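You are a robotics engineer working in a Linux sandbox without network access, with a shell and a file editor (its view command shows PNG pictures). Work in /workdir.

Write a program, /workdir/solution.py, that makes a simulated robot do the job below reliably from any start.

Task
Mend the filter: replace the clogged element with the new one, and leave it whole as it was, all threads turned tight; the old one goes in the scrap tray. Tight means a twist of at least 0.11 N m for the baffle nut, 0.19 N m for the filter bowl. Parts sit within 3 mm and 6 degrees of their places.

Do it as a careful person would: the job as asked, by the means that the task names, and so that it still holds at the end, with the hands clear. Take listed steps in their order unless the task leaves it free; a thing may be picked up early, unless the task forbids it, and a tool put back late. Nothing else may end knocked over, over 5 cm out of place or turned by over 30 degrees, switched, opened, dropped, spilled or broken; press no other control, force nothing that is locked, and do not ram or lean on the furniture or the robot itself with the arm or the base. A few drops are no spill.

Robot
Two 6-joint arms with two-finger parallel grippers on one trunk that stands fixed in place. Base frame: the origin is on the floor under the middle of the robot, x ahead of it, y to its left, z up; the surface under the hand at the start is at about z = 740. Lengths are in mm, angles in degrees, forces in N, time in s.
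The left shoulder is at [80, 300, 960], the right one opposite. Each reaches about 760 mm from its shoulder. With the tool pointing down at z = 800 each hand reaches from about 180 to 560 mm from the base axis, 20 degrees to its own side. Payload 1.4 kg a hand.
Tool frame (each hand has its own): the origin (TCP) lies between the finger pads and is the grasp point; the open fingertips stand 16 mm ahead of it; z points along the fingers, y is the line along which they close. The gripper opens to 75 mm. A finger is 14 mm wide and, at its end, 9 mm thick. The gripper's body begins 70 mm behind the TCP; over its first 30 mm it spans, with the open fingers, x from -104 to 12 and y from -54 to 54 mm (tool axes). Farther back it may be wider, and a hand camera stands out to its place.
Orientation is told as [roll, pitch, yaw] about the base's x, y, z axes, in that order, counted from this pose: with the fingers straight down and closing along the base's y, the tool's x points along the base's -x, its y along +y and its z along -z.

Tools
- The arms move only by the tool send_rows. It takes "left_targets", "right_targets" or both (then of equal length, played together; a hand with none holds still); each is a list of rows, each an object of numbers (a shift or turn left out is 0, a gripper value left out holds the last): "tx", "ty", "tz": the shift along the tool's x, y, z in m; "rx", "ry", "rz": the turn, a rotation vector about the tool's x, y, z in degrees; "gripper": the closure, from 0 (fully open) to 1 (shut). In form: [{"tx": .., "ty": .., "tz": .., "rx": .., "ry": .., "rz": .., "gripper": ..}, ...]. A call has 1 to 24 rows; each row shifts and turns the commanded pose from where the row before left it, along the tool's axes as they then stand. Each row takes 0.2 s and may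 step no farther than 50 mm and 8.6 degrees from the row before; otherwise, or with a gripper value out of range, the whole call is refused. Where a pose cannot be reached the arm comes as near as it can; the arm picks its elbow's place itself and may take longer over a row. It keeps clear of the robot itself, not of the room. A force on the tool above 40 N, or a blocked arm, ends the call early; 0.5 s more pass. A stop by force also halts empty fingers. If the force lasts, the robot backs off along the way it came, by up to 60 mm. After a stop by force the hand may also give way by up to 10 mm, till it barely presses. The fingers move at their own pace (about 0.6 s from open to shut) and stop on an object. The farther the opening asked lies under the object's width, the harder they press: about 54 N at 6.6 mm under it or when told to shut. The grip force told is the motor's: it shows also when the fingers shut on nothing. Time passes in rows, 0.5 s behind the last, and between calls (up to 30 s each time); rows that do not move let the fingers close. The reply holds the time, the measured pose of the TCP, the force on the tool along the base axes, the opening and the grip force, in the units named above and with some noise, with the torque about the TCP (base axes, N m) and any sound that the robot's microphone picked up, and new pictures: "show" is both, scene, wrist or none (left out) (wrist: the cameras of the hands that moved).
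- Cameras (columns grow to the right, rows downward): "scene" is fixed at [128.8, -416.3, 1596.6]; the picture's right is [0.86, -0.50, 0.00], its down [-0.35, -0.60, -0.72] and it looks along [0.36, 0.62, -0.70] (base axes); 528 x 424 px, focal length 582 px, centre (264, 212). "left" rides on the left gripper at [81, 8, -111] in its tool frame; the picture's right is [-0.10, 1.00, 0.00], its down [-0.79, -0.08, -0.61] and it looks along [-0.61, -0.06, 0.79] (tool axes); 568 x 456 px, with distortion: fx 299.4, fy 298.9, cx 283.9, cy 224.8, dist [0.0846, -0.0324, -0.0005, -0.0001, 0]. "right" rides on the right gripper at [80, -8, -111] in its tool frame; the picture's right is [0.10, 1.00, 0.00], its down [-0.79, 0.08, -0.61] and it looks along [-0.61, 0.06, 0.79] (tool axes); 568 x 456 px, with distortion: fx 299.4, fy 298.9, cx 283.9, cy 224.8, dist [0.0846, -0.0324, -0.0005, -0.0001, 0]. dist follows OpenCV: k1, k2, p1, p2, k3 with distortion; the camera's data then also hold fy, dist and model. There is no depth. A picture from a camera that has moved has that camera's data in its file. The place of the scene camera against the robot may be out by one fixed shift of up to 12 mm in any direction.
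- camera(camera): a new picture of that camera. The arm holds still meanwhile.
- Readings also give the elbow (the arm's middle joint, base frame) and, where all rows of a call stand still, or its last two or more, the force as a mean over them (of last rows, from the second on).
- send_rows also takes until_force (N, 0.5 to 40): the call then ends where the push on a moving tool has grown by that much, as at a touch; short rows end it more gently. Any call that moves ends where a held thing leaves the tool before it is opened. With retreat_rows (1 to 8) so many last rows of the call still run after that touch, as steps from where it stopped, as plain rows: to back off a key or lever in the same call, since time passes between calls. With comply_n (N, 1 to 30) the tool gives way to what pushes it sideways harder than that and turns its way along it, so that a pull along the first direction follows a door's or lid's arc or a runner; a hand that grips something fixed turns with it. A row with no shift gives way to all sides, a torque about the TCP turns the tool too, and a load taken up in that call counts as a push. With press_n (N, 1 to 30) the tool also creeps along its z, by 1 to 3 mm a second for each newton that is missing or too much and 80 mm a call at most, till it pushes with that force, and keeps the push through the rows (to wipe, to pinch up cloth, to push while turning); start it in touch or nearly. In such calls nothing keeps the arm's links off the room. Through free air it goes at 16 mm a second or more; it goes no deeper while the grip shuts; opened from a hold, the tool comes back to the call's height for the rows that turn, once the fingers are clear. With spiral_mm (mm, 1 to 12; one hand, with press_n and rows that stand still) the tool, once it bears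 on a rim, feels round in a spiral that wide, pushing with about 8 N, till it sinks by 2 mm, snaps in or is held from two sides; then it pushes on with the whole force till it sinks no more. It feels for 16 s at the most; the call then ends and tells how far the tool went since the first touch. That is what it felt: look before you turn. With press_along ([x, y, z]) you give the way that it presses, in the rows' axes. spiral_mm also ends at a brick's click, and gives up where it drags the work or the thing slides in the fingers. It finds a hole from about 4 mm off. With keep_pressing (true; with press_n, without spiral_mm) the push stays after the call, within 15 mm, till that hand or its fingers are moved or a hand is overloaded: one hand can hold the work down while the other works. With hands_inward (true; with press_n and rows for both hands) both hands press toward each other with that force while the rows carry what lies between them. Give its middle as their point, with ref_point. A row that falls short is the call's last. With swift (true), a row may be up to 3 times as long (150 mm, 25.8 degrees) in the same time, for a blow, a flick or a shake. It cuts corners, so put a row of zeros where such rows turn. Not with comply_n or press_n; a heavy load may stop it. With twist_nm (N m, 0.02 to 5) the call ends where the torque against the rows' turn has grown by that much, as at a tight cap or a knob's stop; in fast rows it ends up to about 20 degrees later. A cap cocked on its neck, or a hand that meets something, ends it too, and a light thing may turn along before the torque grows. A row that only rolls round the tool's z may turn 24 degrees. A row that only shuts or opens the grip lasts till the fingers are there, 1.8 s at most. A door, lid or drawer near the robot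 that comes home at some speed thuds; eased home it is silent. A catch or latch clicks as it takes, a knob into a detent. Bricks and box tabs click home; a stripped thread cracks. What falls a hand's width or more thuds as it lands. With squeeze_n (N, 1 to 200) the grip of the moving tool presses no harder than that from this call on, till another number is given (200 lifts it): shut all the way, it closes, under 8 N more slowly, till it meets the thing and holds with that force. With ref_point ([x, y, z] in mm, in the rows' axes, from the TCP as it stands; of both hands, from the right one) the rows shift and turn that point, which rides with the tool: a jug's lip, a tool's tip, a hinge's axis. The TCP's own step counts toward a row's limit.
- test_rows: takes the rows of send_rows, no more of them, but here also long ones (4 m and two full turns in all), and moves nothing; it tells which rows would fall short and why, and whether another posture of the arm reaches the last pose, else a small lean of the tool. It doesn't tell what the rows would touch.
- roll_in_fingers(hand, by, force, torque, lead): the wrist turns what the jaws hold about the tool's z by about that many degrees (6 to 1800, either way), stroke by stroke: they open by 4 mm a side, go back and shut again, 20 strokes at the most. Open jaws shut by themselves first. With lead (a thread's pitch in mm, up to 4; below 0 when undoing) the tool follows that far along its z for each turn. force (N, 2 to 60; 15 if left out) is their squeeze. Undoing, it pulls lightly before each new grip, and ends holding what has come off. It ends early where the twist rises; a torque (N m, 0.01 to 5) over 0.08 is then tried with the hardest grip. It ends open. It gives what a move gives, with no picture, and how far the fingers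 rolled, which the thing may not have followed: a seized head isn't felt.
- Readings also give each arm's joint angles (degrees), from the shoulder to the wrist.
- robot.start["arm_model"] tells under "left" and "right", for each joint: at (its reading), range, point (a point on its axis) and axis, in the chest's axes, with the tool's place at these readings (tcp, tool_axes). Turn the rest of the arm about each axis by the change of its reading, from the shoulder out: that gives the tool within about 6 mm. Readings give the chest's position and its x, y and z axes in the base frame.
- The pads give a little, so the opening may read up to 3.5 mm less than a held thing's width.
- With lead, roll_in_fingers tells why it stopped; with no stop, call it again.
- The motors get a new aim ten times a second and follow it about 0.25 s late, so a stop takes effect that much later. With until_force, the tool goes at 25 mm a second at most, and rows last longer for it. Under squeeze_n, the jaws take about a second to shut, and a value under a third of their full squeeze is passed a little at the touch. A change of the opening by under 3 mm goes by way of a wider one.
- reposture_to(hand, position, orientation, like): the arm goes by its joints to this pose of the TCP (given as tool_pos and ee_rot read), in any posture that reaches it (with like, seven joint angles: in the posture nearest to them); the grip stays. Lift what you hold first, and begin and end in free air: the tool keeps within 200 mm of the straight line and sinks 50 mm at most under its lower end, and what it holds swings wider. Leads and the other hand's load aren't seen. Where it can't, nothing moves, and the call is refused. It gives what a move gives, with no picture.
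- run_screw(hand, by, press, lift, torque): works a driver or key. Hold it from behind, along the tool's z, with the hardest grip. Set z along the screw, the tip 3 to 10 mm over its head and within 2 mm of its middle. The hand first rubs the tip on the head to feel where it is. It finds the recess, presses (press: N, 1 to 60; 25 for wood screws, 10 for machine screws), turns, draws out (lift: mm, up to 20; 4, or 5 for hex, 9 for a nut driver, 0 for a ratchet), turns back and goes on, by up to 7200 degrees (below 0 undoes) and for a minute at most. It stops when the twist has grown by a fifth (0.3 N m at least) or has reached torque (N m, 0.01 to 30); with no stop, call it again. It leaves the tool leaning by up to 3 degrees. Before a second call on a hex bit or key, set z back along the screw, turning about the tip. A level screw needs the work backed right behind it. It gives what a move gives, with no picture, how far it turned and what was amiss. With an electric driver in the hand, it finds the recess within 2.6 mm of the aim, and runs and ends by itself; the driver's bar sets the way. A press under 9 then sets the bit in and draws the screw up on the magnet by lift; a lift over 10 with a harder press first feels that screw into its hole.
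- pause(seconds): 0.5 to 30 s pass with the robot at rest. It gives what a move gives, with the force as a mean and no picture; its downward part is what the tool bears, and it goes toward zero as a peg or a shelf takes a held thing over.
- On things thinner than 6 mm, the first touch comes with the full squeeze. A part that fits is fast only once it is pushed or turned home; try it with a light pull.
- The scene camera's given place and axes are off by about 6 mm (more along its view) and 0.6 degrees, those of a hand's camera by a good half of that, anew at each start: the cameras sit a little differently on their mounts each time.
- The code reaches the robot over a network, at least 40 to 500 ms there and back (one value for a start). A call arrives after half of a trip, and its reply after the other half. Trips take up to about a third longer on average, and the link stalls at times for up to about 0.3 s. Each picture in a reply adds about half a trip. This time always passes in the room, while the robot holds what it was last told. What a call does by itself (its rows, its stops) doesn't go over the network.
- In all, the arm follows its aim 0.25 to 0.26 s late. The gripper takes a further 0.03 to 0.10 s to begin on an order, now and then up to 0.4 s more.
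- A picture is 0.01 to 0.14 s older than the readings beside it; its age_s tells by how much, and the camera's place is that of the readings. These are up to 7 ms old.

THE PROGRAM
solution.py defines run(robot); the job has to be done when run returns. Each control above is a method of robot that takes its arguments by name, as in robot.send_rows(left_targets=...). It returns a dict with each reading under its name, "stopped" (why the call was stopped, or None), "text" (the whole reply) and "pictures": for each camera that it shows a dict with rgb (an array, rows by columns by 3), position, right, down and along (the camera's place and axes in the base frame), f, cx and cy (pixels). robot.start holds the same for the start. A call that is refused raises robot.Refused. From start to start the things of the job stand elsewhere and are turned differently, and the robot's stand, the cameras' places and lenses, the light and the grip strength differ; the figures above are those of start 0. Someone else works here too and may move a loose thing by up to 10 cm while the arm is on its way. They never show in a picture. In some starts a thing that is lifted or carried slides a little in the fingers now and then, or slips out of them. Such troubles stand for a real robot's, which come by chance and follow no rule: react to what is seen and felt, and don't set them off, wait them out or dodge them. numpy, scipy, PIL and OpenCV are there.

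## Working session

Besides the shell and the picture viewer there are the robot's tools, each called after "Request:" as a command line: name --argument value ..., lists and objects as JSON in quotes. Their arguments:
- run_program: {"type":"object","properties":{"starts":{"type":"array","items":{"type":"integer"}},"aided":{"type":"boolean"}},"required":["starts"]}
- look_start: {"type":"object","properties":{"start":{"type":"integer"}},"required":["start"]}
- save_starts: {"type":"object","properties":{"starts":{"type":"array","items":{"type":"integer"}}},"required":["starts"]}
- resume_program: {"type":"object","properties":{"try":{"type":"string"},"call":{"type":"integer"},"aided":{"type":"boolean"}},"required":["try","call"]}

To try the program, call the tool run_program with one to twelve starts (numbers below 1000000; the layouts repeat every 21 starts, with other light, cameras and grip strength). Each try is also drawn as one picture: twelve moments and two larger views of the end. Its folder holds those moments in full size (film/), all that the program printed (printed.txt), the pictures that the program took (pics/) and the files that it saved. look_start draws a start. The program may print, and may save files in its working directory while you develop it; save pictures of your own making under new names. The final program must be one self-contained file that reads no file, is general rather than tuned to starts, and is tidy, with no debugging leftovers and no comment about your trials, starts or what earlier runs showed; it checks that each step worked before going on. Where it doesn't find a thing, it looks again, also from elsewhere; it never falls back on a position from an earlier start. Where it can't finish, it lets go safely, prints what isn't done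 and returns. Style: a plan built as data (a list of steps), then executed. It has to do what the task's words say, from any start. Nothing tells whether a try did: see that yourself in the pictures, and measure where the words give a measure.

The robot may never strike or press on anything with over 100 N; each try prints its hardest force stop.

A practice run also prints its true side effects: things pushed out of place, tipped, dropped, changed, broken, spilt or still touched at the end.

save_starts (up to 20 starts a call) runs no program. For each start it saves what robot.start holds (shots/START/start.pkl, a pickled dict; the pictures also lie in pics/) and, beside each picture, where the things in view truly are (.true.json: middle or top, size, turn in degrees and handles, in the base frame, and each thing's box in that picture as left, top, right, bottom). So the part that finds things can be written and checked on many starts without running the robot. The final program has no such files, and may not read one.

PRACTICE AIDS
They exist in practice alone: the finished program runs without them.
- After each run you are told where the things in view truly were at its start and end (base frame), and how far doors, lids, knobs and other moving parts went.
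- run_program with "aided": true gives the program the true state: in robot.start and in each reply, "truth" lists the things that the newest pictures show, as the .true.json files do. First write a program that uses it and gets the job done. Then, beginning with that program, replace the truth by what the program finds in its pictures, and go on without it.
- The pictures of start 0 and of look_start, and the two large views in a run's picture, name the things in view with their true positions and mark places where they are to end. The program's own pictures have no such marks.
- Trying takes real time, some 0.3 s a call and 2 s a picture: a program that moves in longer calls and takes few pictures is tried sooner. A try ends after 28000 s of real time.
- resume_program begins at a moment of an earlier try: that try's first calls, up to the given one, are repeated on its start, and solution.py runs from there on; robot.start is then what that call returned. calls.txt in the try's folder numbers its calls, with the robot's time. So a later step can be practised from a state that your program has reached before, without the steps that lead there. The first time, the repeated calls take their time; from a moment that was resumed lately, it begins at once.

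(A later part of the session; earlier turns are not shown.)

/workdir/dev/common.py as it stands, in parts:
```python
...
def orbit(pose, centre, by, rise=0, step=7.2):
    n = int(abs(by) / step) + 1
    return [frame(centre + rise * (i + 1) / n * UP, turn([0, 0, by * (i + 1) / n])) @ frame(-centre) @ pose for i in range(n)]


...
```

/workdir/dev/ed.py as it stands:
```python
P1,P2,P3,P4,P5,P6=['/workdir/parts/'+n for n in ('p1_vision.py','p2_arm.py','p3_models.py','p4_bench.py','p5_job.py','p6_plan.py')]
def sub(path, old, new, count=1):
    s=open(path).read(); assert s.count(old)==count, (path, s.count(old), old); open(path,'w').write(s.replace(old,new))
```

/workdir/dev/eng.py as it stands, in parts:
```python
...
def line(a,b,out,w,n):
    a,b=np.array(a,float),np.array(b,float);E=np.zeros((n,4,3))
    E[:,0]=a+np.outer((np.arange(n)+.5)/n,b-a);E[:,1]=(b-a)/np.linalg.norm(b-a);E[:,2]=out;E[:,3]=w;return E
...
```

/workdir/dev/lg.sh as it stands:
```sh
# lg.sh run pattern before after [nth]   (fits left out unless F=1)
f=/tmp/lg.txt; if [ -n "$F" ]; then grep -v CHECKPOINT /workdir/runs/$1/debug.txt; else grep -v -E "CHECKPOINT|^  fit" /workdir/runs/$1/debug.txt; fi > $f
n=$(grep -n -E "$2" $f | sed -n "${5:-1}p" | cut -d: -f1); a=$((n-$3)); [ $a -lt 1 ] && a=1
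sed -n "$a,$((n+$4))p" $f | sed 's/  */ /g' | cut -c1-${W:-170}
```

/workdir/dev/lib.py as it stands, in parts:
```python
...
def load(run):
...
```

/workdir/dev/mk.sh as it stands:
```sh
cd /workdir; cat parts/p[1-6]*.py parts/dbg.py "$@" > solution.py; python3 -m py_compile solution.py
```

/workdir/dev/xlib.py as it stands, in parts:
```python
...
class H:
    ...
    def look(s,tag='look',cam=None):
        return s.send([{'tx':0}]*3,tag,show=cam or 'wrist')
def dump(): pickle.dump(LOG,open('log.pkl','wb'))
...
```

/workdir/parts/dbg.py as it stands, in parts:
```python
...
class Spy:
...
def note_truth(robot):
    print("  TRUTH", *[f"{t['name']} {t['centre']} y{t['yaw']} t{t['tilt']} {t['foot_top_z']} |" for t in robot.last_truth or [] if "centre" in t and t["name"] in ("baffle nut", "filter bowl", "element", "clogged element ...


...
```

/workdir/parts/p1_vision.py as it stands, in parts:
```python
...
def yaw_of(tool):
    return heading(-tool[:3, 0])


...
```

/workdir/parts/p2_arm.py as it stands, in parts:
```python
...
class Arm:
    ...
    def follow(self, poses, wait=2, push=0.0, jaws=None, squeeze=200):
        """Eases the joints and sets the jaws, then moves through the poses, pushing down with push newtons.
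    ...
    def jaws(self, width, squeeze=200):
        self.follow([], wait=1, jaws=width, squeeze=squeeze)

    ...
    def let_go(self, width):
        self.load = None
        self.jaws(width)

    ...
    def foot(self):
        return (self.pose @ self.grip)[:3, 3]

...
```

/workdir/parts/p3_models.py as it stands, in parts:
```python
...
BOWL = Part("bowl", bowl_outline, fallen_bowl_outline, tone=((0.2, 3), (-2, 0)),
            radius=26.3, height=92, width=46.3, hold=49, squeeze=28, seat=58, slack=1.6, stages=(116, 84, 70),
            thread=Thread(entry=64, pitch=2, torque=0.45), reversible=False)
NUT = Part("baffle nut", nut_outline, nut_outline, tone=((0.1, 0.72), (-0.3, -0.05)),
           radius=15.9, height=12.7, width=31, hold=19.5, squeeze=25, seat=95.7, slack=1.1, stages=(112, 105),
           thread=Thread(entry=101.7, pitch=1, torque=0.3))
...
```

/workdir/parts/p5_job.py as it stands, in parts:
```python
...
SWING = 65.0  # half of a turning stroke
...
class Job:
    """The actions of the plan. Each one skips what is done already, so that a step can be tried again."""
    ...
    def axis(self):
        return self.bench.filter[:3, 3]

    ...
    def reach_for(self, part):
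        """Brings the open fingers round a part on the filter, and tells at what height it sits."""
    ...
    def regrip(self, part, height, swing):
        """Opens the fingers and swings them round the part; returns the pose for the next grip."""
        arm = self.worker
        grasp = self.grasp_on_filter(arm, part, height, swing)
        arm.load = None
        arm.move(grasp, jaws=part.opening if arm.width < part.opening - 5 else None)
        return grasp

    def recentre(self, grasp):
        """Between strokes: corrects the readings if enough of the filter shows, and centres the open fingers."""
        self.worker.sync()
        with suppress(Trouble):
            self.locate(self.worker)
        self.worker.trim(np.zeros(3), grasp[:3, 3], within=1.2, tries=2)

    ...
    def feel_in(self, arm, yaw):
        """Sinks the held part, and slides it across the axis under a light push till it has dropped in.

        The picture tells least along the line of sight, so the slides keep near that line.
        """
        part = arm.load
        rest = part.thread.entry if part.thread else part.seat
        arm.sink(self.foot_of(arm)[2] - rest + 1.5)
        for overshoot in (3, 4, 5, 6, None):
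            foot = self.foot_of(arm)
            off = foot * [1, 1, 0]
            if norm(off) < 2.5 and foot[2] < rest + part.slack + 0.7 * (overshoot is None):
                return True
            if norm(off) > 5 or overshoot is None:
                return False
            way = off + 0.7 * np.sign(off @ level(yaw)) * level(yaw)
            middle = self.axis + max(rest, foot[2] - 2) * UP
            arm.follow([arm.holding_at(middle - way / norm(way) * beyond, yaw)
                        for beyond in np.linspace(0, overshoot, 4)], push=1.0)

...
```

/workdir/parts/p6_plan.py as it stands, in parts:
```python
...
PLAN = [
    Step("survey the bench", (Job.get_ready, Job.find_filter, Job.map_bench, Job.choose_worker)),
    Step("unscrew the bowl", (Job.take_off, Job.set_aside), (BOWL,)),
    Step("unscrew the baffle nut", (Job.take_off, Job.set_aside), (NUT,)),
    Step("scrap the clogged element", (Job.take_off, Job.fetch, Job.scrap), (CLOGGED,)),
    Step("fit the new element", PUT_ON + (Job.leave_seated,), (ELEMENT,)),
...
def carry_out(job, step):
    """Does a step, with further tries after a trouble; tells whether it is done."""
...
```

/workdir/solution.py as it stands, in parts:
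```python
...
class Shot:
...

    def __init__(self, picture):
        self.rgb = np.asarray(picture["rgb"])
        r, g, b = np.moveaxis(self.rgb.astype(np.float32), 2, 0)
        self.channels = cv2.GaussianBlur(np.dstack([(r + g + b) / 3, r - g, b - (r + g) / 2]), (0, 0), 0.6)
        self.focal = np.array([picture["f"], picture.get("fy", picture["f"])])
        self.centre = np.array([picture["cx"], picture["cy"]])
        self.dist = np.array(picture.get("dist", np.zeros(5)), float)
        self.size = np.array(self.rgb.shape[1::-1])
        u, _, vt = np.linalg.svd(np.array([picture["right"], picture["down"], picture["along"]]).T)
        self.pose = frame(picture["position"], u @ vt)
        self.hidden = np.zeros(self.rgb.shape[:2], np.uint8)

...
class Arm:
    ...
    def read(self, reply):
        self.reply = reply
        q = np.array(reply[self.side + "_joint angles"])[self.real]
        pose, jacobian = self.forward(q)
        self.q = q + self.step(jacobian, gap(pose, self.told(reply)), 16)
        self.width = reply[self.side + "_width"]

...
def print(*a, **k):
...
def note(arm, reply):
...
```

```bash
cd /workdir && cat > dev/final.py <<'EE'
"""Builds the clean solution.py from parts/ (practice hooks taken out)."""
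import glob, re, ast, builtins
text = "".join(open(f).read() for f in sorted(glob.glob("/workdir/parts/p[1-6]*.py")))
lines = [l for l in text.split("\n") if not re.match(r"\s*(note(_\w+)?\(.*\)|self\.debug = .*)$", l)]
text = "\n".join(lines)
assert "note" not in text.replace("Notes", "") and "debug" not in text and "truth" not in text
tree = ast.parse(text)
open("/workdir/solution.py", "w").write(text)
names = {n.id for n in ast.walk(tree) if isinstance(n, ast.Name) and isinstance(n.ctx, ast.Load)}
attrs = {n.attr for n in ast.walk(tree) if isinstance(n, ast.Attribute) and isinstance(n.ctx, ast.Load)}
defs = {n.name for n in ast.walk(tree) if isinstance(n, (ast.FunctionDef, ast.ClassDef))}
stores = {n.id for n in ast.walk(tree) if isinstance(n, ast.Name) and isinstance(n.ctx, ast.Store)}
stores |= {n.attr for n in ast.walk(tree) if isinstance(n, ast.Attribute) and isinstance(n.ctx, ast.Store)}
imports = {a.asname or a.name for n in ast.walk(tree) if isinstance(n, (ast.Import, ast.ImportFrom)) for a in n.names}
args = {n.arg for n in ast.walk(tree) if isinstance(n, ast.arg)} | {n.name for n in ast.walk(tree) if isinstance(n, ast.ExceptHandler)}
print("unused:", sorted((defs | stores | imports) - names - attrs - {"run", "__init__", "_"}))
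print("undefined:", sorted(names - defs - stores - imports - args - set(dir(builtins))))
print("long lines:", [i + 1 for i, l in enumerate(lines) if len(l) > 120], "total", len(lines))
EE
python3 dev/final.py; W=210 sh dev/lg.sh 034_start46 "Trouble" 150 3 1 | grep -v "^ [0-9]* t=" | head -130
```

```text
unused: []
undefined: []
long lines: [] total 1616
===== screw the baffle nut on 5_leave_seated t = 901.5 wall 15:23:39 cpu 44 MB 138
 seated [ 0.69 -0.22 95.16]
 TRUTH element [497.0, 120.0, 820.0] y45.0 t0 [804.0, 836.0] | baffle nut [498.0, 120.0, 842.0] y-155.0 t0 [836.0, 849.0] |
===== screw the bowl on 6_take_off_misfit t = 906.7 wall 15:23:45 cpu 44 MB 138
===== screw the bowl on 6_fetch t = 906.7 wall 15:23:45 cpu 44 MB 138
 found bowl at [377.99 -1.37 740.79] axis [0. 0. 1.]
 every row is in reach
 best_pose left merit -25.0 at [375.82 0.69 789.79] yaw -43 tilt 30
===== screw the bowl on 6_put_on t = 936.1 wall 15:24:15 cpu 48 MB 142
 foot [-44.8 9.97 147.62]
 TRUTH element [497.0, 120.0, 820.0] y45.0 t0 [804.0, 836.0] | baffle nut [498.0, 120.0, 842.0] y-155.0 t0 [836.0, 849.0] | filter bowl [456.0, 129.0, 931.0] y-58.0 t3 [883.0, 979.0] |
 foot [ -5.45 0.73 114.18]
 TRUTH element [497.0, 120.0, 820.0] y45.0 t0 [804.0, 836.0] | baffle nut [498.0, 120.0, 842.0] y-155.0 t0 [836.0, 849.0] | filter bowl [496.0, 120.0, 897.0] y-58.0 t5 [848.0, 946.0] |
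 foot [ 0.66 -1.38 114.68]
 TRUTH element [497.0, 120.0, 820.0] y45.0 t0 [804.0, 836.0] | baffle nut [498.0, 120.0, 842.0] y-155.0 t0 [836.0, 849.0] | filter bowl [501.0, 118.0, 898.0] y-58.0 t4 [849.0, 946.0] |
 foot [-4.19 0.89 82.03]
 TRUTH element [497.0, 120.0, 820.0] y45.0 t0 [804.0, 836.0] | baffle nut [498.0, 120.0, 842.0] y-155.0 t0 [836.0, 849.0] | filter bowl [497.0, 120.0, 866.0] y-58.0 t4 [817.0, 914.0] |
 foot [-2.75 0.28 80.86]
 TRUTH element [497.0, 120.0, 820.0] y45.0 t0 [804.0, 836.0] | baffle nut [498.0, 120.0, 842.0] y-155.0 t0 [836.0, 849.0] | filter bowl [499.0, 119.0, 864.0] y-58.0 t4 [816.0, 913.0] |
 foot [ 0.14 0.34 79.97]
 TRUTH element [497.0, 120.0, 820.0] y45.0 t0 [804.0, 836.0] | baffle nut [498.0, 120.0, 842.0] y-155.0 t0 [836.0, 849.0] | filter bowl [501.0, 119.0, 863.0] y-58.0 t4 [815.0, 912.0] |
 foot [-3.43 1.91 69.56]
 TRUTH element [497.0, 120.0, 820.0] y45.0 t0 [804.0, 836.0] | baffle nut [498.0, 120.0, 842.0] y-155.0 t0 [836.0, 849.0] | filter bowl [498.0, 121.0, 853.0] y-58.0 t4 [804.0, 902.0] |
 foot [ 0.47 -0.66 70.14]
 TRUTH element [497.0, 120.0, 820.0] y45.0 t0 [804.0, 836.0] | baffle nut [498.0, 120.0, 842.0] y-155.0 t0 [836.0, 849.0] | filter bowl [501.0, 119.0, 854.0] y-58.0 t4 [805.0, 902.0] |
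 foot [ 0.59 -0.75 69.88]
 TRUTH element [497.0, 120.0, 820.0] y45.0 t0 [804.0, 836.0] | baffle nut [498.0, 120.0, 842.0] y-155.0 t0 [836.0, 849.0] | filter bowl [501.0, 119.0, 853.0] y-58.0 t4 [805.0, 902.0] |
 foot [-0.06 -0.21 67.48]
 TRUTH element [497.0, 120.0, 820.0] y45.0 t0 [804.0, 836.0] | baffle nut [498.0, 120.0, 842.0] y-155.0 t0 [836.0, 849.0] | filter bowl [501.0, 119.0, 851.0] y-58.0 t4 [803.0, 900.0] |
 foot [-0.11 -0.04 67.54]
 TRUTH element [497.0, 120.0, 820.0] y45.0 t0 [804.0, 836.0] | baffle nut [498.0, 120.0, 842.0] y-155.0 t0 [836.0, 849.0] | filter bowl [501.0, 119.0, 851.0] y-58.0 t4 [803.0, 900.0] |
 foot [-0.2 -0.03 67.63]
 TRUTH element [497.0, 120.0, 820.0] y45.0 t0 [804.0, 836.0] | baffle nut [498.0, 120.0, 842.0] y-155.0 t0 [836.0, 849.0] | filter bowl [501.0, 119.0, 851.0] y-58.0 t4 [803.0, 900.0] |
 foot [-0.24 -0.11 67.65]
 TRUTH element [497.0, 120.0, 820.0] y45.0 t0 [804.0, 836.0] | baffle nut [498.0, 120.0, 842.0] y-155.0 t0 [836.0, 849.0] | filter bowl [501.0, 119.0, 851.0] y-58.0 t4 [802.0, 900.0] |
 foot [-0.26 -0.11 67.7 ]
 TRUTH element [497.0, 120.0, 820.0] y45.0 t0 [804.0, 836.0] | baffle nut [498.0, 120.0, 842.0] y-155.0 t0 [836.0, 849.0] | filter bowl [501.0, 119.0, 851.0] y-58.0 t5 [802.0, 900.0] |
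 foot [-0.57 0.23 67.9 ]
 TRUTH element [497.0, 120.0, 820.0] y45.0 t0 [804.0, 836.0] | baffle nut [498.0, 120.0, 842.0] y-155.0 t0 [836.0, 849.0] | filter bowl [501.0, 119.0, 851.0] y-58.0 t4 [802.0, 900.0] |
 foot [-0.48 0.19 67.75]
 TRUTH element [497.0, 120.0, 820.0] y45.0 t0 [804.0, 836.0] | baffle nut [498.0, 120.0, 842.0] y-155.0 t0 [836.0, 849.0] | filter bowl [501.0, 119.0, 851.0] y-58.0 t4 [802.0, 900.0] |
 foot [-0.3 0.13 67.54]
 TRUTH element [497.0, 120.0, 820.0] y45.0 t0 [804.0, 836.0] | baffle nut [498.0, 120.0, 842.0] y-155.0 t0 [836.0, 849.0] | filter bowl [501.0, 119.0, 851.0] y-58.0 t4 [802.0, 900.0] |
 foot [-0.12 0.06 67.52]
 TRUTH element [497.0, 120.0, 820.0] y45.0 t0 [804.0, 836.0] | baffle nut [498.0, 120.0, 842.0] y-155.0 t0 [836.0, 849.0] | filter bowl [501.0, 119.0, 851.0] y-58.0 t4 [802.0, 900.0] |
 foot [-0.11 0.01 67.5 ]
 TRUTH element [497.0, 120.0, 820.0] y45.0 t0 [804.0, 836.0] | baffle nut [498.0, 120.0, 842.0] y-155.0 t0 [836.0, 849.0] | filter bowl [501.0, 119.0, 851.0] y-58.0 t4 [802.0, 900.0] |
 foot [-0.37 0.14 67.88]
 TRUTH element [497.0, 120.0, 820.0] y45.0 t0 [804.0, 836.0] | baffle nut [498.0, 120.0, 842.0] y-155.0 t0 [836.0, 849.0] | filter bowl [501.0, 119.0, 851.0] y-58.0 t4 [802.0, 900.0] |
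 foot [-0.44 0.09 67.86]
 TRUTH element [497.0, 120.0, 820.0] y45.0 t0 [804.0, 836.0] | baffle nut [498.0, 120.0, 842.0] y-155.0 t0 [836.0, 849.0] | filter bowl [501.0, 119.0, 851.0] y-58.0 t5 [802.0, 900.0] |
 foot [-0.48 0.17 67.72]
 TRUTH element [497.0, 120.0, 820.0] y45.0 t0 [804.0, 836.0] | baffle nut [498.0, 120.0, 842.0] y-155.0 t0 [836.0, 849.0] | filter bowl [501.0, 120.0, 851.0] y-58.0 t4 [803.0, 900.0] |
 foot [-0.37 0.13 67.54]
 TRUTH element [497.0, 120.0, 820.0] y45.0 t0 [804.0, 836.0] | baffle nut [498.0, 120.0, 842.0] y-155.0 t0 [836.0, 849.0] | filter bowl [501.0, 120.0, 851.0] y-58.0 t4 [803.0, 900.0] |
 foot [-0.27 0.17 67.52]
 TRUTH element [497.0, 120.0, 820.0] y45.0 t0 [804.0, 836.0] | baffle nut [498.0, 120.0, 842.0] y-155.0 t0 [836.0, 849.0] | filter bowl [501.0, 120.0, 851.0] y-58.0 t4 [803.0, 899.0] |
 foot [-0.23 0.09 67.64]
 TRUTH element [497.0, 120.0, 820.0] y45.0 t0 [804.0, 836.0] | baffle nut [498.0, 120.0, 842.0] y-155.0 t0 [836.0, 849.0] | filter bowl [501.0, 120.0, 851.0] y-58.0 t4 [803.0, 899.0] |
 foot [-0.22 0.08 67.68]
 TRUTH element [497.0, 120.0, 820.0] y45.0 t0 [804.0, 836.0] | baffle nut [498.0, 120.0, 842.0] y-155.0 t0 [836.0, 849.0] | filter bowl [501.0, 119.0, 851.0] y-58.0 t4 [802.0, 900.0] |
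 foot [-0.24 0.05 67.7 ]
 TRUTH element [497.0, 120.0, 820.0] y45.0 t0 [804.0, 836.0] | baffle nut [498.0, 120.0, 842.0] y-155.0 t0 [836.0, 849.0] | filter bowl [501.0, 119.0, 851.0] y-58.0 t4 [802.0, 900.0] |
 foot [-0.23 0.05 67.7 ]
 TRUTH element [497.0, 120.0, 820.0] y45.0 t0 [804.0, 836.0] | baffle nut [498.0, 120.0, 842.0] y-155.0 t0 [836.0, 849.0] | filter bowl [501.0, 119.0, 851.0] y-58.0 t4 [802.0, 900.0] |
 foot [-2.01 0.78 68.7 ]
 TRUTH element [497.0, 120.0, 820.0] y45.0 t0 [804.0, 836.0] | baffle nut [498.0, 120.0, 842.0] y-155.0 t0 [836.0, 849.0] | filter bowl [499.0, 120.0, 852.0] y-58.0 t4 [803.0, 901.0] |
 foot [-0.78 0.3 68.51]
 TRUTH element [497.0, 120.0, 820.0] y45.0 t0 [804.0, 836.0] | baffle nut [498.0, 120.0, 842.0] y-155.0 t0 [836.0, 849.0] | filter bowl [500.0, 120.0, 852.0] y-58.0 t4 [804.0, 901.0] |
 foot [-0.85 0.31 68.56]
 TRUTH element [497.0, 120.0, 820.0] y45.0 t0 [804.0, 836.0] | baffle nut [498.0, 120.0, 842.0] y-155.0 t0 [836.0, 849.0] | filter bowl [500.0, 120.0, 852.0] y-58.0 t4 [804.0, 901.0] |
 foot [-0.41 0.02 67.55]
 TRUTH element [497.0, 120.0, 820.0] y45.0 t0 [804.0, 836.0] | baffle nut [498.0, 120.0, 842.0] y-155.0 t0 [836.0, 849.0] | filter bowl [501.0, 119.0, 851.0] y-58.0 t4 [803.0, 900.0] |
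 foot [-0.21 0.09 67.52]
 TRUTH element [497.0, 120.0, 820.0] y45.0 t0 [804.0, 836.0] | baffle nut [498.0, 120.0, 842.0] y-155.0 t0 [836.0, 849.0] | filter bowl [501.0, 119.0, 851.0] y-58.0 t4 [803.0, 900.0] |
 foot [-0.19 0.02 67.59]
 TRUTH element [497.0, 120.0, 820.0] y45.0 t0 [804.0, 836.0] | baffle nut [498.0, 120.0, 842.0] y-155.0 t0 [836.0, 849.0] | filter bowl [501.0, 119.0, 851.0] y-58.0 t4 [803.0, 900.0] |
 foot [-0.12 0.03 67.46]
 TRUTH element [497.0, 120.0, 820.0] y45.0 t0 [804.0, 836.0] | baffle nut [498.0, 120.0, 842.0] y-155.0 t0 [836.0, 849.0] | filter bowl [501.0, 119.0, 851.0] y-58.0 t4 [802.0, 900.0] |
 foot [-0.2 0.02 67.62]
 TRUTH element [497.0, 120.0, 820.0] y45.0 t0 [804.0, 836.0] | baffle nut [498.0, 120.0, 842.0] y-155.0 t0 [836.0, 849.0] | filter bowl [501.0, 119.0, 851.0] y-58.0 t4 [802.0, 900.0] |
Trouble at 'screw the bowl on': the bowl doesn't go into its place.
 rise 2.0
```

```bash
cd /workdir && cat > dev/bias.py <<'EE'
import glob,re,sys,numpy as np
names={'4':('element',16),'5':('baffle nut',6.35),'6':('filter bowl',46)}
res={k:[] for k in names}; seated={k:[] for k in names}
for f in sorted(sum([glob.glob(f'/workdir/runs/{g}*/debug.txt') for g in sys.argv[1:]],[])):
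    L=open(f).read().split('\n');cur=None;last=None;n=0
    for i,l in enumerate(L):
        m=re.match(r'=====.* (\d+)_(\w+) t',l)
        if m:
            if last and cur: res[cur].append((f.split('/')[-2],)+last+(n,))
            cur=m[1] if m[2]=='put_on' and m[1] in names else None;last=None;n=0;step=m[1]
        elif cur and l.strip().startswith('foot ['):
            v=[float(x) for x in re.findall(r'-?[\d.]+',l)];n+=1
            t=re.search(r'(?:TRUTH|\|) '+names[cur][0]+r' \[([^\]]*)\] y\S+ t(\d+)',L[i+1])
            if t: last=(v[2],float(t[1].split(',')[2])-740-names[cur][1],int(t[2]),round(float(np.hypot(*v[:2])),1))
        elif l.strip().startswith('seated [') and step in names:
            seated[step].append([float(x) for x in re.findall(r'-?[\d.]+',l)])
for k in names:
    print(names[k][0],len(res[k]))
    print('  est ',*[f'{r[1]:.1f}' for r in sorted(res[k],key=lambda r:r[1])])
    print('  true',*[f'{r[2]:.1f}' for r in sorted(res[k],key=lambda r:r[1])])
    print('  tilt',*[f'{r[3]:4d}' for r in sorted(res[k],key=lambda r:r[1])])
    print('  look',*[f'{r[5]:4d}' for r in sorted(res[k],key=lambda r:r[1])])
    s=np.array(seated[k]);print('  seated z',np.sort(s[:,2]).round(1),'xy max',np.sort(np.hypot(s[:,0],s[:,1]))[-4:].round(1))
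EE
python3 dev/bias.py 028 031 034
```

```text
element 33
  est  63.5 63.5 63.5 63.6 63.6 63.6 63.6 63.6 63.7 63.7 63.7 63.8 63.8 63.8 63.8 63.8 63.8 63.8 63.9 63.9 63.9 63.9 63.9 64.0 64.3 64.4 64.4 64.4 64.4 64.6 64.6 64.9 64.9
  true 64.0 64.0 64.0 64.0 64.0 64.0 64.0 64.0 64.0 64.0 64.0 64.0 64.0 64.0 64.0 64.0 64.0 64.0 64.0 64.0 64.0 64.0 64.0 64.0 65.0 65.0 65.0 65.0 65.0 65.0 65.0 65.0 65.0
  tilt    0    0    0    1    1    0    0    0    0    0    0    1    0    1    0    1    0    0    1    0    1    0    1    1    1    0    0    0    1    0    0    4    4
  look   10    7    8    9   10    7    7    8    7    7    7    8    6    8    9   11    6    6    8    8   10    9    9    8    8    8    8    8    8    9    8   14   11
  seated z [63.3 63.4 63.5 63.5 63.5 63.5 63.6 63.6 63.6 63.6 63.6 63.6 63.6 63.6
 63.6 63.6 63.6 63.6 63.7 63.7 63.7 63.7 63.7 63.7 63.7 63.8 63.8 63.8
 63.8 63.8 63.8 63.9 64.1] xy max [1.2 1.4 1.4 1.5]
baffle nut 32
  est  101.3 101.3 101.4 101.5 101.5 101.6 101.6 101.6 101.6 101.7 101.7 101.8 101.8 101.8 101.8 101.9 101.9 101.9 102.0 102.0 102.0 102.0 102.0 102.1 102.2 102.2 102.2 102.2 102.3 102.3 102.5 102.5
  true 101.7 101.7 101.7 101.7 101.7 101.7 101.7 101.7 101.7 101.7 101.7 101.7 101.7 101.7 101.7 101.7 101.7 101.7 101.7 101.7 101.7 101.7 101.7 101.7 103.7 101.7 101.7 101.7 101.7 101.7 101.7 103.7
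  tilt    0    0    0    0    0    0    0    0    0    0    0    0    0    0    0    0    0    0    0    0    0    0    0    0    1    0    0    0    0    0    0    1
  look    7    7    8    7    7    6    6   11    6    8    8    7    6    6    7    9    8    5    5    7    7    7    7    6    8    7    7    6    8    8    8    5
  seated z [94.8 94.9 95.  95.2 95.2 95.2 95.2 95.2 95.3 95.3 95.3 95.4 95.4 95.5
 95.5 95.5 95.5 95.5 95.5 95.5 95.6 95.6 95.6 95.6 95.7 95.7 95.8 95.8
 95.8 95.8 96. ] xy max [1.1 1.1 1.3 1.3]
filter bowl 33
  est  63.5 63.5 63.6 63.7 63.7 63.7 63.7 63.7 63.8 63.8 63.8 63.8 63.8 63.8 63.8 63.8 63.9 63.9 63.9 63.9 63.9 64.0 64.1 64.1 64.3 64.4 64.5 64.6 65.3 65.9 67.6 116.9 125.0
  true 64.0 64.0 64.0 64.0 64.0 64.0 64.0 64.0 64.0 64.0 64.0 64.0 64.0 64.0 64.0 64.0 64.0 64.0 64.0 64.0 64.0 64.0 64.0 64.0 64.0 64.0 64.0 64.0 64.0 64.0 65.0 106.0 101.0
  tilt    0    0    0    0    0    0    0    0    0    0    0    0    0    0    0    0    0    0    0    0    0    0    0    0    0    0    0    0    0    0    4   62    6
  look    9    8   10    8    9    9   10   13   10    9   12   14    8   13   11    9   11    8   10   12   10   10   12   11   10   11   10   10   10   21   36    1    3
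  seated z [57.4 57.4 57.5 57.5 57.6 57.6 57.6 57.7 57.7 57.8 57.8 57.8 57.8 57.8
 57.9 57.9 58.  58.  58.  58.  58.1 58.1 58.1 58.2 58.2 58.2 58.3 58.3
 58.8 59.3] xy max [1.  1.  1.1 1.4]
```

```bash
cd /workdir && W=200 sh dev/lg.sh 034_start36 "Trouble" 8 60 2 | grep -v TRUTH | cut -c1-150 | head -70
```

```text
 199 t=529.8 l p=[321.73 0.53 798.87] lead=[ 0.48 1.03 -1.19 -0.97 0.43 0.55] F=[-1.2, 0.8, 0.4] T=[0.01, -0.01, -0.04] w=53.9 g=0.0 
 201 t=532.8 l p=[326.99 -23.47 764.98] lead=[ 0.42 1.13 -1.07 -0.79 0.49 0.6 ] F=[-0.6, 0.8, 0.9] T=[0.01, 0.05, 0.01] w=53.9 g=0.0 
 203 t=534.5 l p=[326.9 -24.35 763.76] lead=[ 0.07 1.14 -0.02 -1.21 -0.8 0.07] F=[0.2, 0.5, 0.4] T=[0.02, -0.02, -0.01] w=53.9 g=0.1 
 204 t=535.6 l p=[327.75 -27.05 765.01] lead=[ 0.08 0.05 0.01 -1.06 -0.65 0.03] F=[0.2, -0.3, -0.4] T=[0.02, 0.01, 0.04] w=53.9 g=0.1 
 205 t=539.1 l p=[328.14 -27.08 765.06] lead=[ 0.02 0. -0.01 0.08 -0.04 -0. ] F=[-0.5, -0.2, 0.5] T=[-0.01, -0.01, 0.02] w=24.5 g=14.8 
 206 t=541.3 l p=[328.57 -26.75 789.15] lead=[ 0.08 -1.43 -0.78 0.66 0.02 0.06] F=[-0.4, 0.4, 0.0] T=[0.0, 0.0, -0.03] w=24.3 g=11.2 
===== fit the new element 4_put_on t = 541.3 wall 15:17:18 cpu 38 MB 141
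 208 t=544.1 l p=[348.2 -32.04 917.4 ] lead=[-2.57 6.45 -8.35 -0.06 12.15 20.34] F=[1.3, -0.9, 0.6] T=[0.04, -0.02, 0.05] w=1.7 g=0.0 stopped in row 8
Trouble at 'fit the new element': the left arm stopped: stopped in row 8 (left hand): the held thing left the tool; the commanded pose is now the meas
 210 t=546.7 l p=[346.72 -32.47 916.36] lead=[ 0.05 -0.08 0.07 -0.02 -0.02 -0.02] F=[-0.5, -0.6, -0.4] T=[-0.02, 0.0, 0.02] w=0.1 g=20.5 
 211 t=548.4 l p=[346.72 -32.52 916.28] lead=[-0.03 -0.01 0. 0.01 -0.06 -0.01] F=[-0.1, 0.7, 0.2] T=[0.0, 0.0, -0.02] w=55.4 g=0.1 
 212 t=551.8 l p=[392.42 -29.3 900.18] lead=[-0.33 0.91 -1.1 -0.95 0.75 0.72] F=[-0.9, 1.0, -0.3] T=[0.03, 0.03, -0.03] w=74.9 g=0.0 
 214 t=555.1 l p=[281.44 42.63 989.23] lead=[ 0.13 -0.6 -0.64 0.65 0.24 0.32] F=[-0.2, 0.7, -1.3] T=[0.0, 0.01, 0.03] w=74.9 g=0.0 
 found new element at [332.47 -29.01 738.69] axis [0. 0. 1.]
===== fit the new element 4_take_off_misfit t = 555.1 wall 15:17:32 cpu 40 MB 141
===== fit the new element 4_fetch t = 555.1 wall 15:17:32 cpu 40 MB 141
 216 t=558.5 l p=[270.8 47.47 990.51] lead=[ 0.31 -0.78 0.7 0.45 -0.29 0.17] F=[1.6, -0.4, 0.5] T=[0.01, -0.04, -0.02] w=74.9 g=0.0 
 found new element at [332.74 -29.43 738.35] axis [0. 0. 1.]
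 every row is in reach
 best_pose left merit -21.3 at [332.24 -26.47 764.35] yaw -80 tilt 30
 219 t=565.9 l p=[322.54 46.25 879.46] lead=[ 0.5 0.47 0.98 -0.95 -0.43 -0.12] F=[0.9, 0.1, 0.5] T=[0.02, 0.02, 0.0] w=54.0 g=0.1 
 220 t=566.9 l p=[323.37 46.57 879.7 ] lead=[ 0.09 0.03 -0.01 0.09 -0.06 -0.02] F=[1.4, 0.8, 0.1] T=[0.0, -0.01, -0.01] w=54.0 g=0.0 
 222 t=570.0 l p=[328.28 -4.38 800.69] lead=[ 0.27 0.72 -0.52 -1.39 0.49 0.51] F=[-1.1, 0.7, 0.6] T=[0.0, 0.01, -0.06] w=54.0 g=0.1 
 224 t=572.7 l p=[330.72 -24.57 765.06] lead=[ 0.42 0.83 -0.8 -1.04 0.5 0.57] F=[-0.9, 1.0, 0.1] T=[0.01, 0.0, -0.03] w=54.0 g=0.1 
 226 t=574.2 l p=[332.52 -28.05 766.19] lead=[ 0.1 0.89 -0.01 -1.25 -0.86 0. ] F=[-0.6, 0.6, 0.6] T=[0.04, 0.02, 0.02] w=54.0 g=0.1 
 227 t=575.4 l p=[333.06 -30.38 767.07] lead=[ 0.06 0.98 0.01 -1. -0.88 -0. ] F=[-0.8, 0.8, -0.4] T=[0.05, 0.02, 0.02] w=54.0 g=0.0 
 228 t=576.5 l p=[332.15 -29.99 766. ] lead=[ 0.14 0.92 -0. 0.71 -0.48 0.11] F=[-0.7, 0.6, 1.3] T=[0.02, -0.04, 0.02] w=54.0 g=0.0 
 229 t=579.8 l p=[332.71 -30.11 766.26] lead=[ 0.01 0.03 0.01 0.07 -0.09 -0.01] F=[0.3, 0.8, -0.8] T=[-0.01, 0.02, 0.02] w=24.4 g=14.8 
 230 t=581.5 l p=[332.96 -29.87 789.27] lead=[ 0.05 -1.57 -0.84 0.86 0.02 0.03] F=[-0.4, -0.3, -1.6] T=[-0.02, -0.02, 0.02] w=24.4 g=14.7 
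===== fit the new element 4_put_on t = 581.5 wall 15:18:03 cpu 44 MB 141
 232 t=585.5 l p=[396.91 -26.45 913.52] lead=[-0.19 0.68 -0.54 -0.75 0.42 0.72] F=[-1.0, 1.2, 0.1] T=[-0.01, 0.0, -0.03] w=24.4 g=14.1 
 233 t=586.5 l p=[396.53 -26.61 913.61] lead=[-0.03 0.05 -0.05 0.02 0.08 0.08] F=[1.2, 0.5, -1.1] T=[0.01, 0.01, -0.02] w=24.4 g=13.8 
 foot [-33.99 32.95 147.55]
 235 t=588.8 l p=[426.97 -61.56 895.87] lead=[-0.12 1.14 -1.23 0.93 0.51 0.57] F=[-2.5, 1.6, 0.3] T=[0.0, -0.02, -0.05] w=24.4 g=14.5 
 236 t=590.7 l p=[426.29 -60.73 878.54] lead=[-0.29 1.13 1.24 -1.53 -0.02 0.05] F=[0.7, 0.0, 0.4] T=[0.03, 0.0, -0.02] w=24.4 g=14.9 
 foot [ -2.13 0.88 112.35]
 238 t=593.8 l p=[426.4 -61.55 847.32] lead=[-0.35 0.87 1.42 -1.52 -0.05 -0.05] F=[0.8, -0.7, 0.6] T=[0.07, 0.03, -0.01] w=24.4 g=14.7 
 foot [-2.44 1.62 77.72]
 240 t=595.5 l p=[427.11 -61.82 843.3 ] lead=[-0.08 0.93 -0.33 -1.33 0.51 -0. ] F=[-1.7, 0.7, 0.9] T=[0.04, 0.03, 0.0] w=24.4 g=14.4 
 foot [-0.33 -0.51 78.1 ]
 242 t=597.6 l p=[427.53 -61.25 837.17] lead=[-0.18 -1.37 0.77 -0.64 0.14 0.06] F=[2.2, -1.3, 0.7] T=[0.0, -0.03, -0.05] w=24.4 g=13.7 
 foot [-1.05 0.46 69.88]
 foot [-1.04 0.49 69.83]
 245 t=600.3 l p=[427.2 -61.63 829.26] lead=[-0.04 1.17 0.1 0.4 -0.03 -0. ] F=[-1.6, 1.0, 1.7] T=[-0.01, 0.01, 0.0] w=24.4 g=14.4 
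 foot [-0.88 0.54 63.51]
===== fit the new element 4_leave_seated t = 600.3 wall 15:18:36 cpu 46 MB 141
 247 t=602.5 l p=[427.75 -61.53 830.6 ] lead=[ 0.01 0.06 -0. -0.01 -0. 0. ] F=[-1.0, 0.5, 0.5] T=[0.0, -0.04, -0.01] w=53.8 g=0.1 
 248 t=604.2 l p=[423.24 -55.68 842.48] lead=[-0.17 -1.48 0.67 1.23 -0.04 0.03] F=[1.3, -1.8, -0.3] T=[0.02, -0.03, 0.01] w=53.8 g=0.1 
 seated [-0.94 0.67 63.66]
===== screw the baffle nut on 5_take_off_misfit t = 604.2 wall 15:18:41 cpu 46 MB 141
===== screw the baffle nut on 5_fetch t = 604.2 wall 15:18:41 cpu 46 MB 141
 250 t=608.2 l p=[275.6 90.38 990.87] lead=[ 0.1 -0.55 0.47 1. 0.41 0.34] F=[1.3, -0.6, 0.9] T=[-0.01, -0.03, -0.01] w=53.8 g=0.0 
 found baffle nut at [351.07 28.54 739.3 ] axis [0. 0. 1.]
 every row is in reach
 best_pose left merit -25.0 at [348.88 30.59 758.8 ] yaw -43 tilt 30
 253 t=617.2 l p=[295.24 80.2 872.68] lead=[-0.2 0.69 0.21 -0.42 0.18 -0.3 ] F=[0.6, -0.1, 0.8] T=[0.04, 0.06, 0.04] w=59.5 g=0.0 
 254 t=618.1 l p=[295.06 79.8 872.84] lead=[-0.07 0.02 0.01 0.02 -0.01 -0.03] F=[0.6, 0.5, 0.1] T=[0.02, 0.01, 0.01] w=59.5 g=0.0 
 256 t=621.6 l p=[338.2 38.48 782.02] lead=[-0.31 0.73 -0.75 -1.05 -0.38 -0.61] F=[-0.8, -0.1, 0.6] T=[0.01, 0.0, 0.05] w=59.5 g=0.1 
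 258 t=624.0 l p=[348.1 28.91 761.08] lead=[-0.34 1.09 -0.94 -1.23 0.56 -0.15] F=[-1.2, 1.4, 0.6] T=[0.0, 0.06, 0.01] w=59.5 g=0.1 
 260 t=625.6 l p=[351.05 26.8 761.19] lead=[-0.2 1.17 -0.01 -1.29 0.28 -0.04] F=[-1.3, 0.8, 0.8] T=[0.01, 0.01, 0.0] w=59.5 g=0.1 
 261 t=628.5 l p=[351.31 26.53 761.36] lead=[ 0.05 0.01 -0. 0.09 0.12 0.02] F=[0.1, -0.4, 0.4] T=[-0.04, 0.04, -0.01] w=31.0 g=22.0 
```

```bash
cd /workdir && cat > dev/t.py <<'EE'
exec(open('dev/ed.py').read())
sub(P5,'''            if norm(off) < 2.5 and foot[2] < rest + part.slack + 0.7 * (overshoot is None):
                return True
''','''            slack = part.slack if overshoot else np.inf if part.thread else part.slack + 0.7
            if norm(off) < 2.5 and foot[2] < rest + slack:
                return True
''')
sub(P5,'''        The picture tells least along the line of sight, so the slides keep near that line.
''','''        The picture tells least along the line of sight, so the slides keep near that line. A threaded
        part that stays centred passes in the end even if it looks too high, since a turn will tell.
''')
EE
python3 dev/t.py; cat > dev/tq.py <<'EE'
exec(open('/workdir/dev/lib.py').read())
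import re
for run in sys.argv[1:]:
    d=pickle.load(open(f'/workdir/runs/{run}/log.pkl','rb'))
    marks=[(m[1],float(m[2])) for m in re.finditer(r'=====.* (\d+_\w+) t = ([\d.]+)',open(f'/workdir/runs/{run}/debug.txt').read())]
    for (name,t0),(_,t1) in zip(marks,marks[1:]):
        L=[e for e in d['log'] if t0<e['reply']['time']<=t1]
        if name.endswith('tighten'):
            print(run,name,*[f"{yaw_of(e['pose']):.0f}:{e['reply']['left_ft_torque'][2]:.2f}" for e in L if e['reply']['left_grasp_force']>5][-12:], 'grip',L[-1]['reply']['left_grasp_force'])
EE
python3 dev/tq.py 034_start24 034_start29 034_start38 034_start42 034_start46 031_start34 031_start22 031_start23; grep -h -i -E "sound|crack|thud|click" runs/03[14]*/debug.txt | sed 's/.*g=[0-9.]*//' | sort | uniq -c
```

```text
034_start24 5_tighten -32:0.04 -50:0.03 -68:0.09 -85:0.05 -103:0.06 -108:0.05 22:-0.02 4:0.11 -3:0.19 -11:0.26 -14:0.26 -18:0.36 grip 22.8
034_start24 6_tighten 22:0.04 5:0.07 -13:0.08 -32:0.05 -50:0.07 -67:0.20 -70:0.26 -74:0.28 -78:0.38 -82:0.35 -86:0.63 grip 25.0
034_start29 5_tighten -15:0.04 -33:0.09 -51:0.03 -69:0.04 -87:0.03 -106:0.06 -109:0.10 20:-0.01 4:0.26 0:0.25 -4:0.28 -8:0.33 grip 20.6
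034_start29 6_tighten 21:-0.03 3:0.08 -15:0.06 -33:0.09 -51:0.08 -68:0.21 -72:0.30 -76:0.30 -79:0.35 -84:0.37 -86:0.77 grip 25.4
034_start38 5_tighten 1:0.05 -17:0.05 -35:0.02 -53:0.06 -70:0.02 -89:0.05 -93:0.06 37:0.03 19:0.13 12:0.19 5:0.28 1:0.34 grip 24.4
034_start38 6_tighten 37:0.06 20:0.06 2:0.07 -16:0.09 -34:0.06 -51:0.27 -55:0.32 -59:0.39 -63:0.36 -65:0.97 grip 24.3
034_start42 5_tighten -11:0.01 -29:0.04 -47:0.04 -64:0.02 -83:0.04 -87:0.04 43:0.01 26:0.18 18:0.23 14:0.21 10:0.15 3:0.34 grip 22.5
034_start42 6_tighten 43:0.05 26:0.05 7:0.07 -10:0.06 -28:0.04 -45:0.26 -49:0.36 -53:0.38 -57:0.36 -60:0.58 grip 24.6
034_start46 5_tighten -47:0.03 -65:0.02 -83:0.04 -87:0.04 43:-0.01 25:0.06 7:0.14 -1:0.14 -8:0.25 -12:0.25 -16:0.30 -20:0.34 grip 22.6
034_start46 6_tighten 43:0.00 26:0.07 8:0.08 -11:0.06 -29:0.06 -46:0.30 -49:0.37 -53:0.37 -57:0.40 -61:0.58 grip 27.1
031_start34 5_tighten 15:0.02 -3:0.07 -21:0.03 -39:0.04 -57:0.03 -75:0.04 -93:0.03 -97:0.08 33:0.01 16:0.21 12:0.26 8:0.36 grip 22.1
031_start34 6_tighten 32:0.03 15:0.04 -3:0.09 -21:0.09 -39:0.08 -56:0.31 -59:0.32 -63:0.37 -68:0.38 -70:0.88 grip 28.1
031_start22 5_tighten -32:0.07 -50:0.04 -68:0.06 -86:0.04 -104:0.05 -109:0.04 22:-0.01 4:0.12 -3:0.23 -7:0.27 -11:0.30 -15:0.37 grip 21.5
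031_start22 6_tighten 22:-0.01 5:0.07 -13:0.09 -31:0.05 -49:0.08 -66:0.25 -70:0.31 -73:0.34 -77:0.41 -81:0.43 -84:0.88 grip 26.4
031_start23 5_tighten 25:0.05 7:0.06 -11:0.04 -29:0.06 -47:0.03 -65:0.00 -83:0.06 -87:0.04 43:0.01 26:0.19 18:0.28 14:0.31 grip 21.7
031_start23 6_tighten 43:0.02 25:0.06 8:0.03 -10:0.08 -29:0.07 -46:0.26 -50:0.31 -53:0.37 -57:0.41 -61:0.40 -63:0.91 grip 25.4
```

```bash
cd /workdir && cat > dev/e12.py <<'EE'


def run(robot):
    robot = Spy(robot)
    try:
        job = Job(robot)
        carry_out(job, PLAN[0])
        part = BOWL if job.axis[1] > 0 else NUT
        if part is NUT:
            carry_out(job, PLAN[1])
        arm = job.worker
        job.reach_for(part)
        print("OVERTIGHTEN", part.name)
        for _ in range(2):
            grasp = job.regrip(part, part.seat + 0.5, SWING)
            job.recentre(grasp)
            arm.jaws(0, 200)
            for _ in range(30):
                poses = orbit(grasp, job.axis, -3)
                arm.follow(poses, wait=3)
                grasp = poses[-1]
                print("OT", round(yaw_of(grasp)), round(yaw_of(arm.pose)), arm.twist, arm.reply.get("sound"))
            arm.look()
            note_truth(robot)
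        arm.let_go(75)
    except Trouble as t:
        print("Trouble", t)
    finally:
        dump()
EE
sh dev/mk.sh dev/e12.py
```

```text
(no output)
```

Request:
run_program --starts '[0,1]' --aided true

```text
start 0: the program ran to its end; ended at 152 s after 97 calls; force stops 0; side effects: none; picture: runs/035_start0/film.png
truly, at the start (base frame, mm): element middle [517.0, 20.0, 756.0], turned -23.0 degrees; baffle nut middle [498.0, 120.0, 842.0], turned -90.0 degrees; filter bowl middle [498.0, 120.0, 844.0], turned -90.0 degrees; clogged element middle [498.0, 120.0, 820.0], turned -90.0 degrees; scrap tray top [528.0, 320.0, 744.0], turned -90.0 degrees; scrap tray middle [528.0, 320.0, 757.0], turned -90.0 degrees; feed cylinder middle [498.0, -533.0, 754.0], turned -90.0 degrees; leaflet middle [718.0, 111.0, 873.0], turned -91.0 degrees; light sensor middle [652.0, -555.0, 761.0], turned -90.0 degrees; pusher middle [588.0, -597.0, 752.0], turned -90.0 degrees
truly, at the end (base frame, mm): element middle [517.0, 20.0, 756.0], turned -23.0 degrees; baffle nut middle [498.0, 120.0, 842.0], turned -90.0 degrees; filter bowl middle [498.0, 120.0, 844.0], turned -90.0 degrees; clogged element middle [498.0, 120.0, 820.0], turned -90.0 degrees; scrap tray top [528.0, 320.0, 744.0], turned -90.0 degrees; leaflet middle [718.0, 111.0, 873.0], turned -91.0 degrees; scrap tray middle [528.0, 320.0, 757.0], turned -90.0 degrees; feed cylinder middle [498.0, -533.0, 754.0], turned -90.0 degrees

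start 1: the program ran to its end; ended at 307 s after 154 calls; force stops 0; side effects: none; picture: runs/035_start1/film.png
truly, at the start (base frame, mm): element middle [461.0, 63.0, 756.0], turned -168.0 degrees; baffle nut middle [437.0, -55.0, 842.0], turned -135.0 degrees; filter bowl middle [437.0, -55.0, 844.0], turned -135.0 degrees; clogged element middle [437.0, -55.0, 820.0], turned -135.0 degrees; scrap tray top [600.0, 65.0, 744.0], turned -135.0 degrees; leaflet middle [625.0, -158.0, 873.0], turned -133.0 degrees; scrap tray middle [600.0, 65.0, 757.0], turned -135.0 degrees
truly, at the end (base frame, mm): element middle [461.0, 63.0, 756.0], turned -168.0 degrees; baffle nut middle [437.0, -55.0, 842.0], turned 173.0 degrees; filter bowl middle [347.0, -198.0, 786.0], turned -142.0 degrees; clogged element middle [437.0, -55.0, 820.0], turned -136.0 degrees; scrap tray top [600.0, 65.0, 744.0], turned -135.0 degrees; leaflet middle [625.0, -158.0, 873.0], turned -133.0 degrees; scrap tray middle [600.0, 65.0, 757.0], turned -135.0 degrees; light sensor middle [115.0, -595.0, 761.0], turned -135.0 degrees
```

```bash
cd /workdir && python3 dev/final.py; for s in 0 1; do d=$(ls -d runs/*_start$s | tail -1); echo $d; grep -E "^OT" $d/debug.txt | awk '{printf "%s/%s:%s ", $2,$3,$4}'; echo; grep -E "TRUTH|\['" $d/debug.txt | cut -c1-400 | tail; done
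```

```text
unused: []
undefined: []
long lines: [] total 1618
runs/035_start0
40/42:1.0 37/41:1.36 34/39:1.18 31/36:1.42 28/34:1.69 25/31:1.75 22/27:1.29 19/24:1.17 16/22:1.42 13/18:1.16 10/15:1.21 7/12:1.26 4/11:1.64 1/8:1.59 -2/5:1.47 -5/2:1.52 -8/-1:1.44 -11/-5:1.22 -14/-8:1.03 -17/-9:1.57 -20/-12:1.57 -23/-15:1.61 -26/-19:1.58 -29/-20:1.78 -32/-24:1.44 -35/-30:0.85 -38/-32:1.18 -41/-33:1.45 -44/-35:1.72 -47/-40:1.26 40/42:1.07 37/41:1.09 34/39:1.29 31/36:1.36 28/34:1.69 25/31:1.54 22/27:1.27 19/24:1.18 16/22:1.43 13/19:1.48 10/15:1.13 7/12:1.28 4/11:1.72 1/8:1.68 -2/7:1.88 -5/2:1.61 -8/0:1.71 -11/-6:1.06 -14/-9:1.24 -17/-9:1.54 -20/-12:1.58 -23/-15:1.67 -26/-19:1.56 -29/-20:1.92 -32/-28:0.84 -35/-30:0.84 -38/-31:1.39 -41/-32:1.67 -44/-35:1.85 -47/-39:1.46 
  TRUTH baffle nut [498.0, 120.0, 842.0] y-90.0 t0 [836.0, 849.0] | filter bowl [498.0, 120.0, 844.0] y-90.0 t0 [798.0, 890.0] | clogged element [498.0, 120.0, 820.0] y-90.0 t0 [804.0, 836.0] |
  TRUTH baffle nut [498.0, 120.0, 842.0] y-90.0 t0 [836.0, 849.0] | filter bowl [498.0, 120.0, 844.0] y-90.0 t0 [798.0, 890.0] | clogged element [498.0, 120.0, 820.0] y-90.0 t0 [804.0, 836.0] |
runs/035_start1
18/20:0.19 15/17:0.22 12/14:0.24 9/11:0.24 6/8:0.28 3/5:0.36 0/3:0.43 -3/0:0.43 -6/-3:0.52 -9/-5:0.56 -12/-8:0.64 -15/-11:0.7 -18/-13:0.71 -21/-16:0.74 -24/-20:0.65 -27/-23:0.59 -30/-27:0.42 -33/-31:0.32 -36/-34:0.36 -39/-36:0.48 -42/-38:0.68 -45/-40:0.77 -48/-43:0.89 -51/-45:0.96 -54/-48:0.98 -57/-51:0.87 -60/-55:0.8 -63/-58:0.7 -66/-62:0.56 -69/-66:0.48 18/20:0.2 15/17:0.3 12/15:0.46 9/13:0.72 6/11:0.85 3/9:0.89 0/5:0.81 -3/2:0.68 -6/-2:0.63 -9/-6:0.54 -12/-10:0.3 -15/-13:0.25 -18/-16:0.37 -21/-18:0.53 -24/-20:0.67 -27/-22:0.85 -30/-24:0.98 -33/-28:0.84 -36/-31:0.76 -39/-35:0.67 -42/-38:0.5 -45/-42:0.43 -48/-46:0.24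 -51/-49:0.39 -54/-50:0.57 -57/-52:0.73 -60/-54:0.9 -63/-57:0.87 -66/-60:0.8 -69/-64:0.77 
  TRUTH baffle nut [437.0, -55.0, 842.0] y179.0 t0 [836.0, 849.0] | clogged element [437.0, -55.0, 820.0] y-135.0 t0 [804.0, 836.0] |
  TRUTH baffle nut [437.0, -55.0, 842.0] y173.0 t0 [836.0, 849.0] | clogged element [437.0, -55.0, 820.0] y-136.0 t0 [804.0, 836.0] |
```

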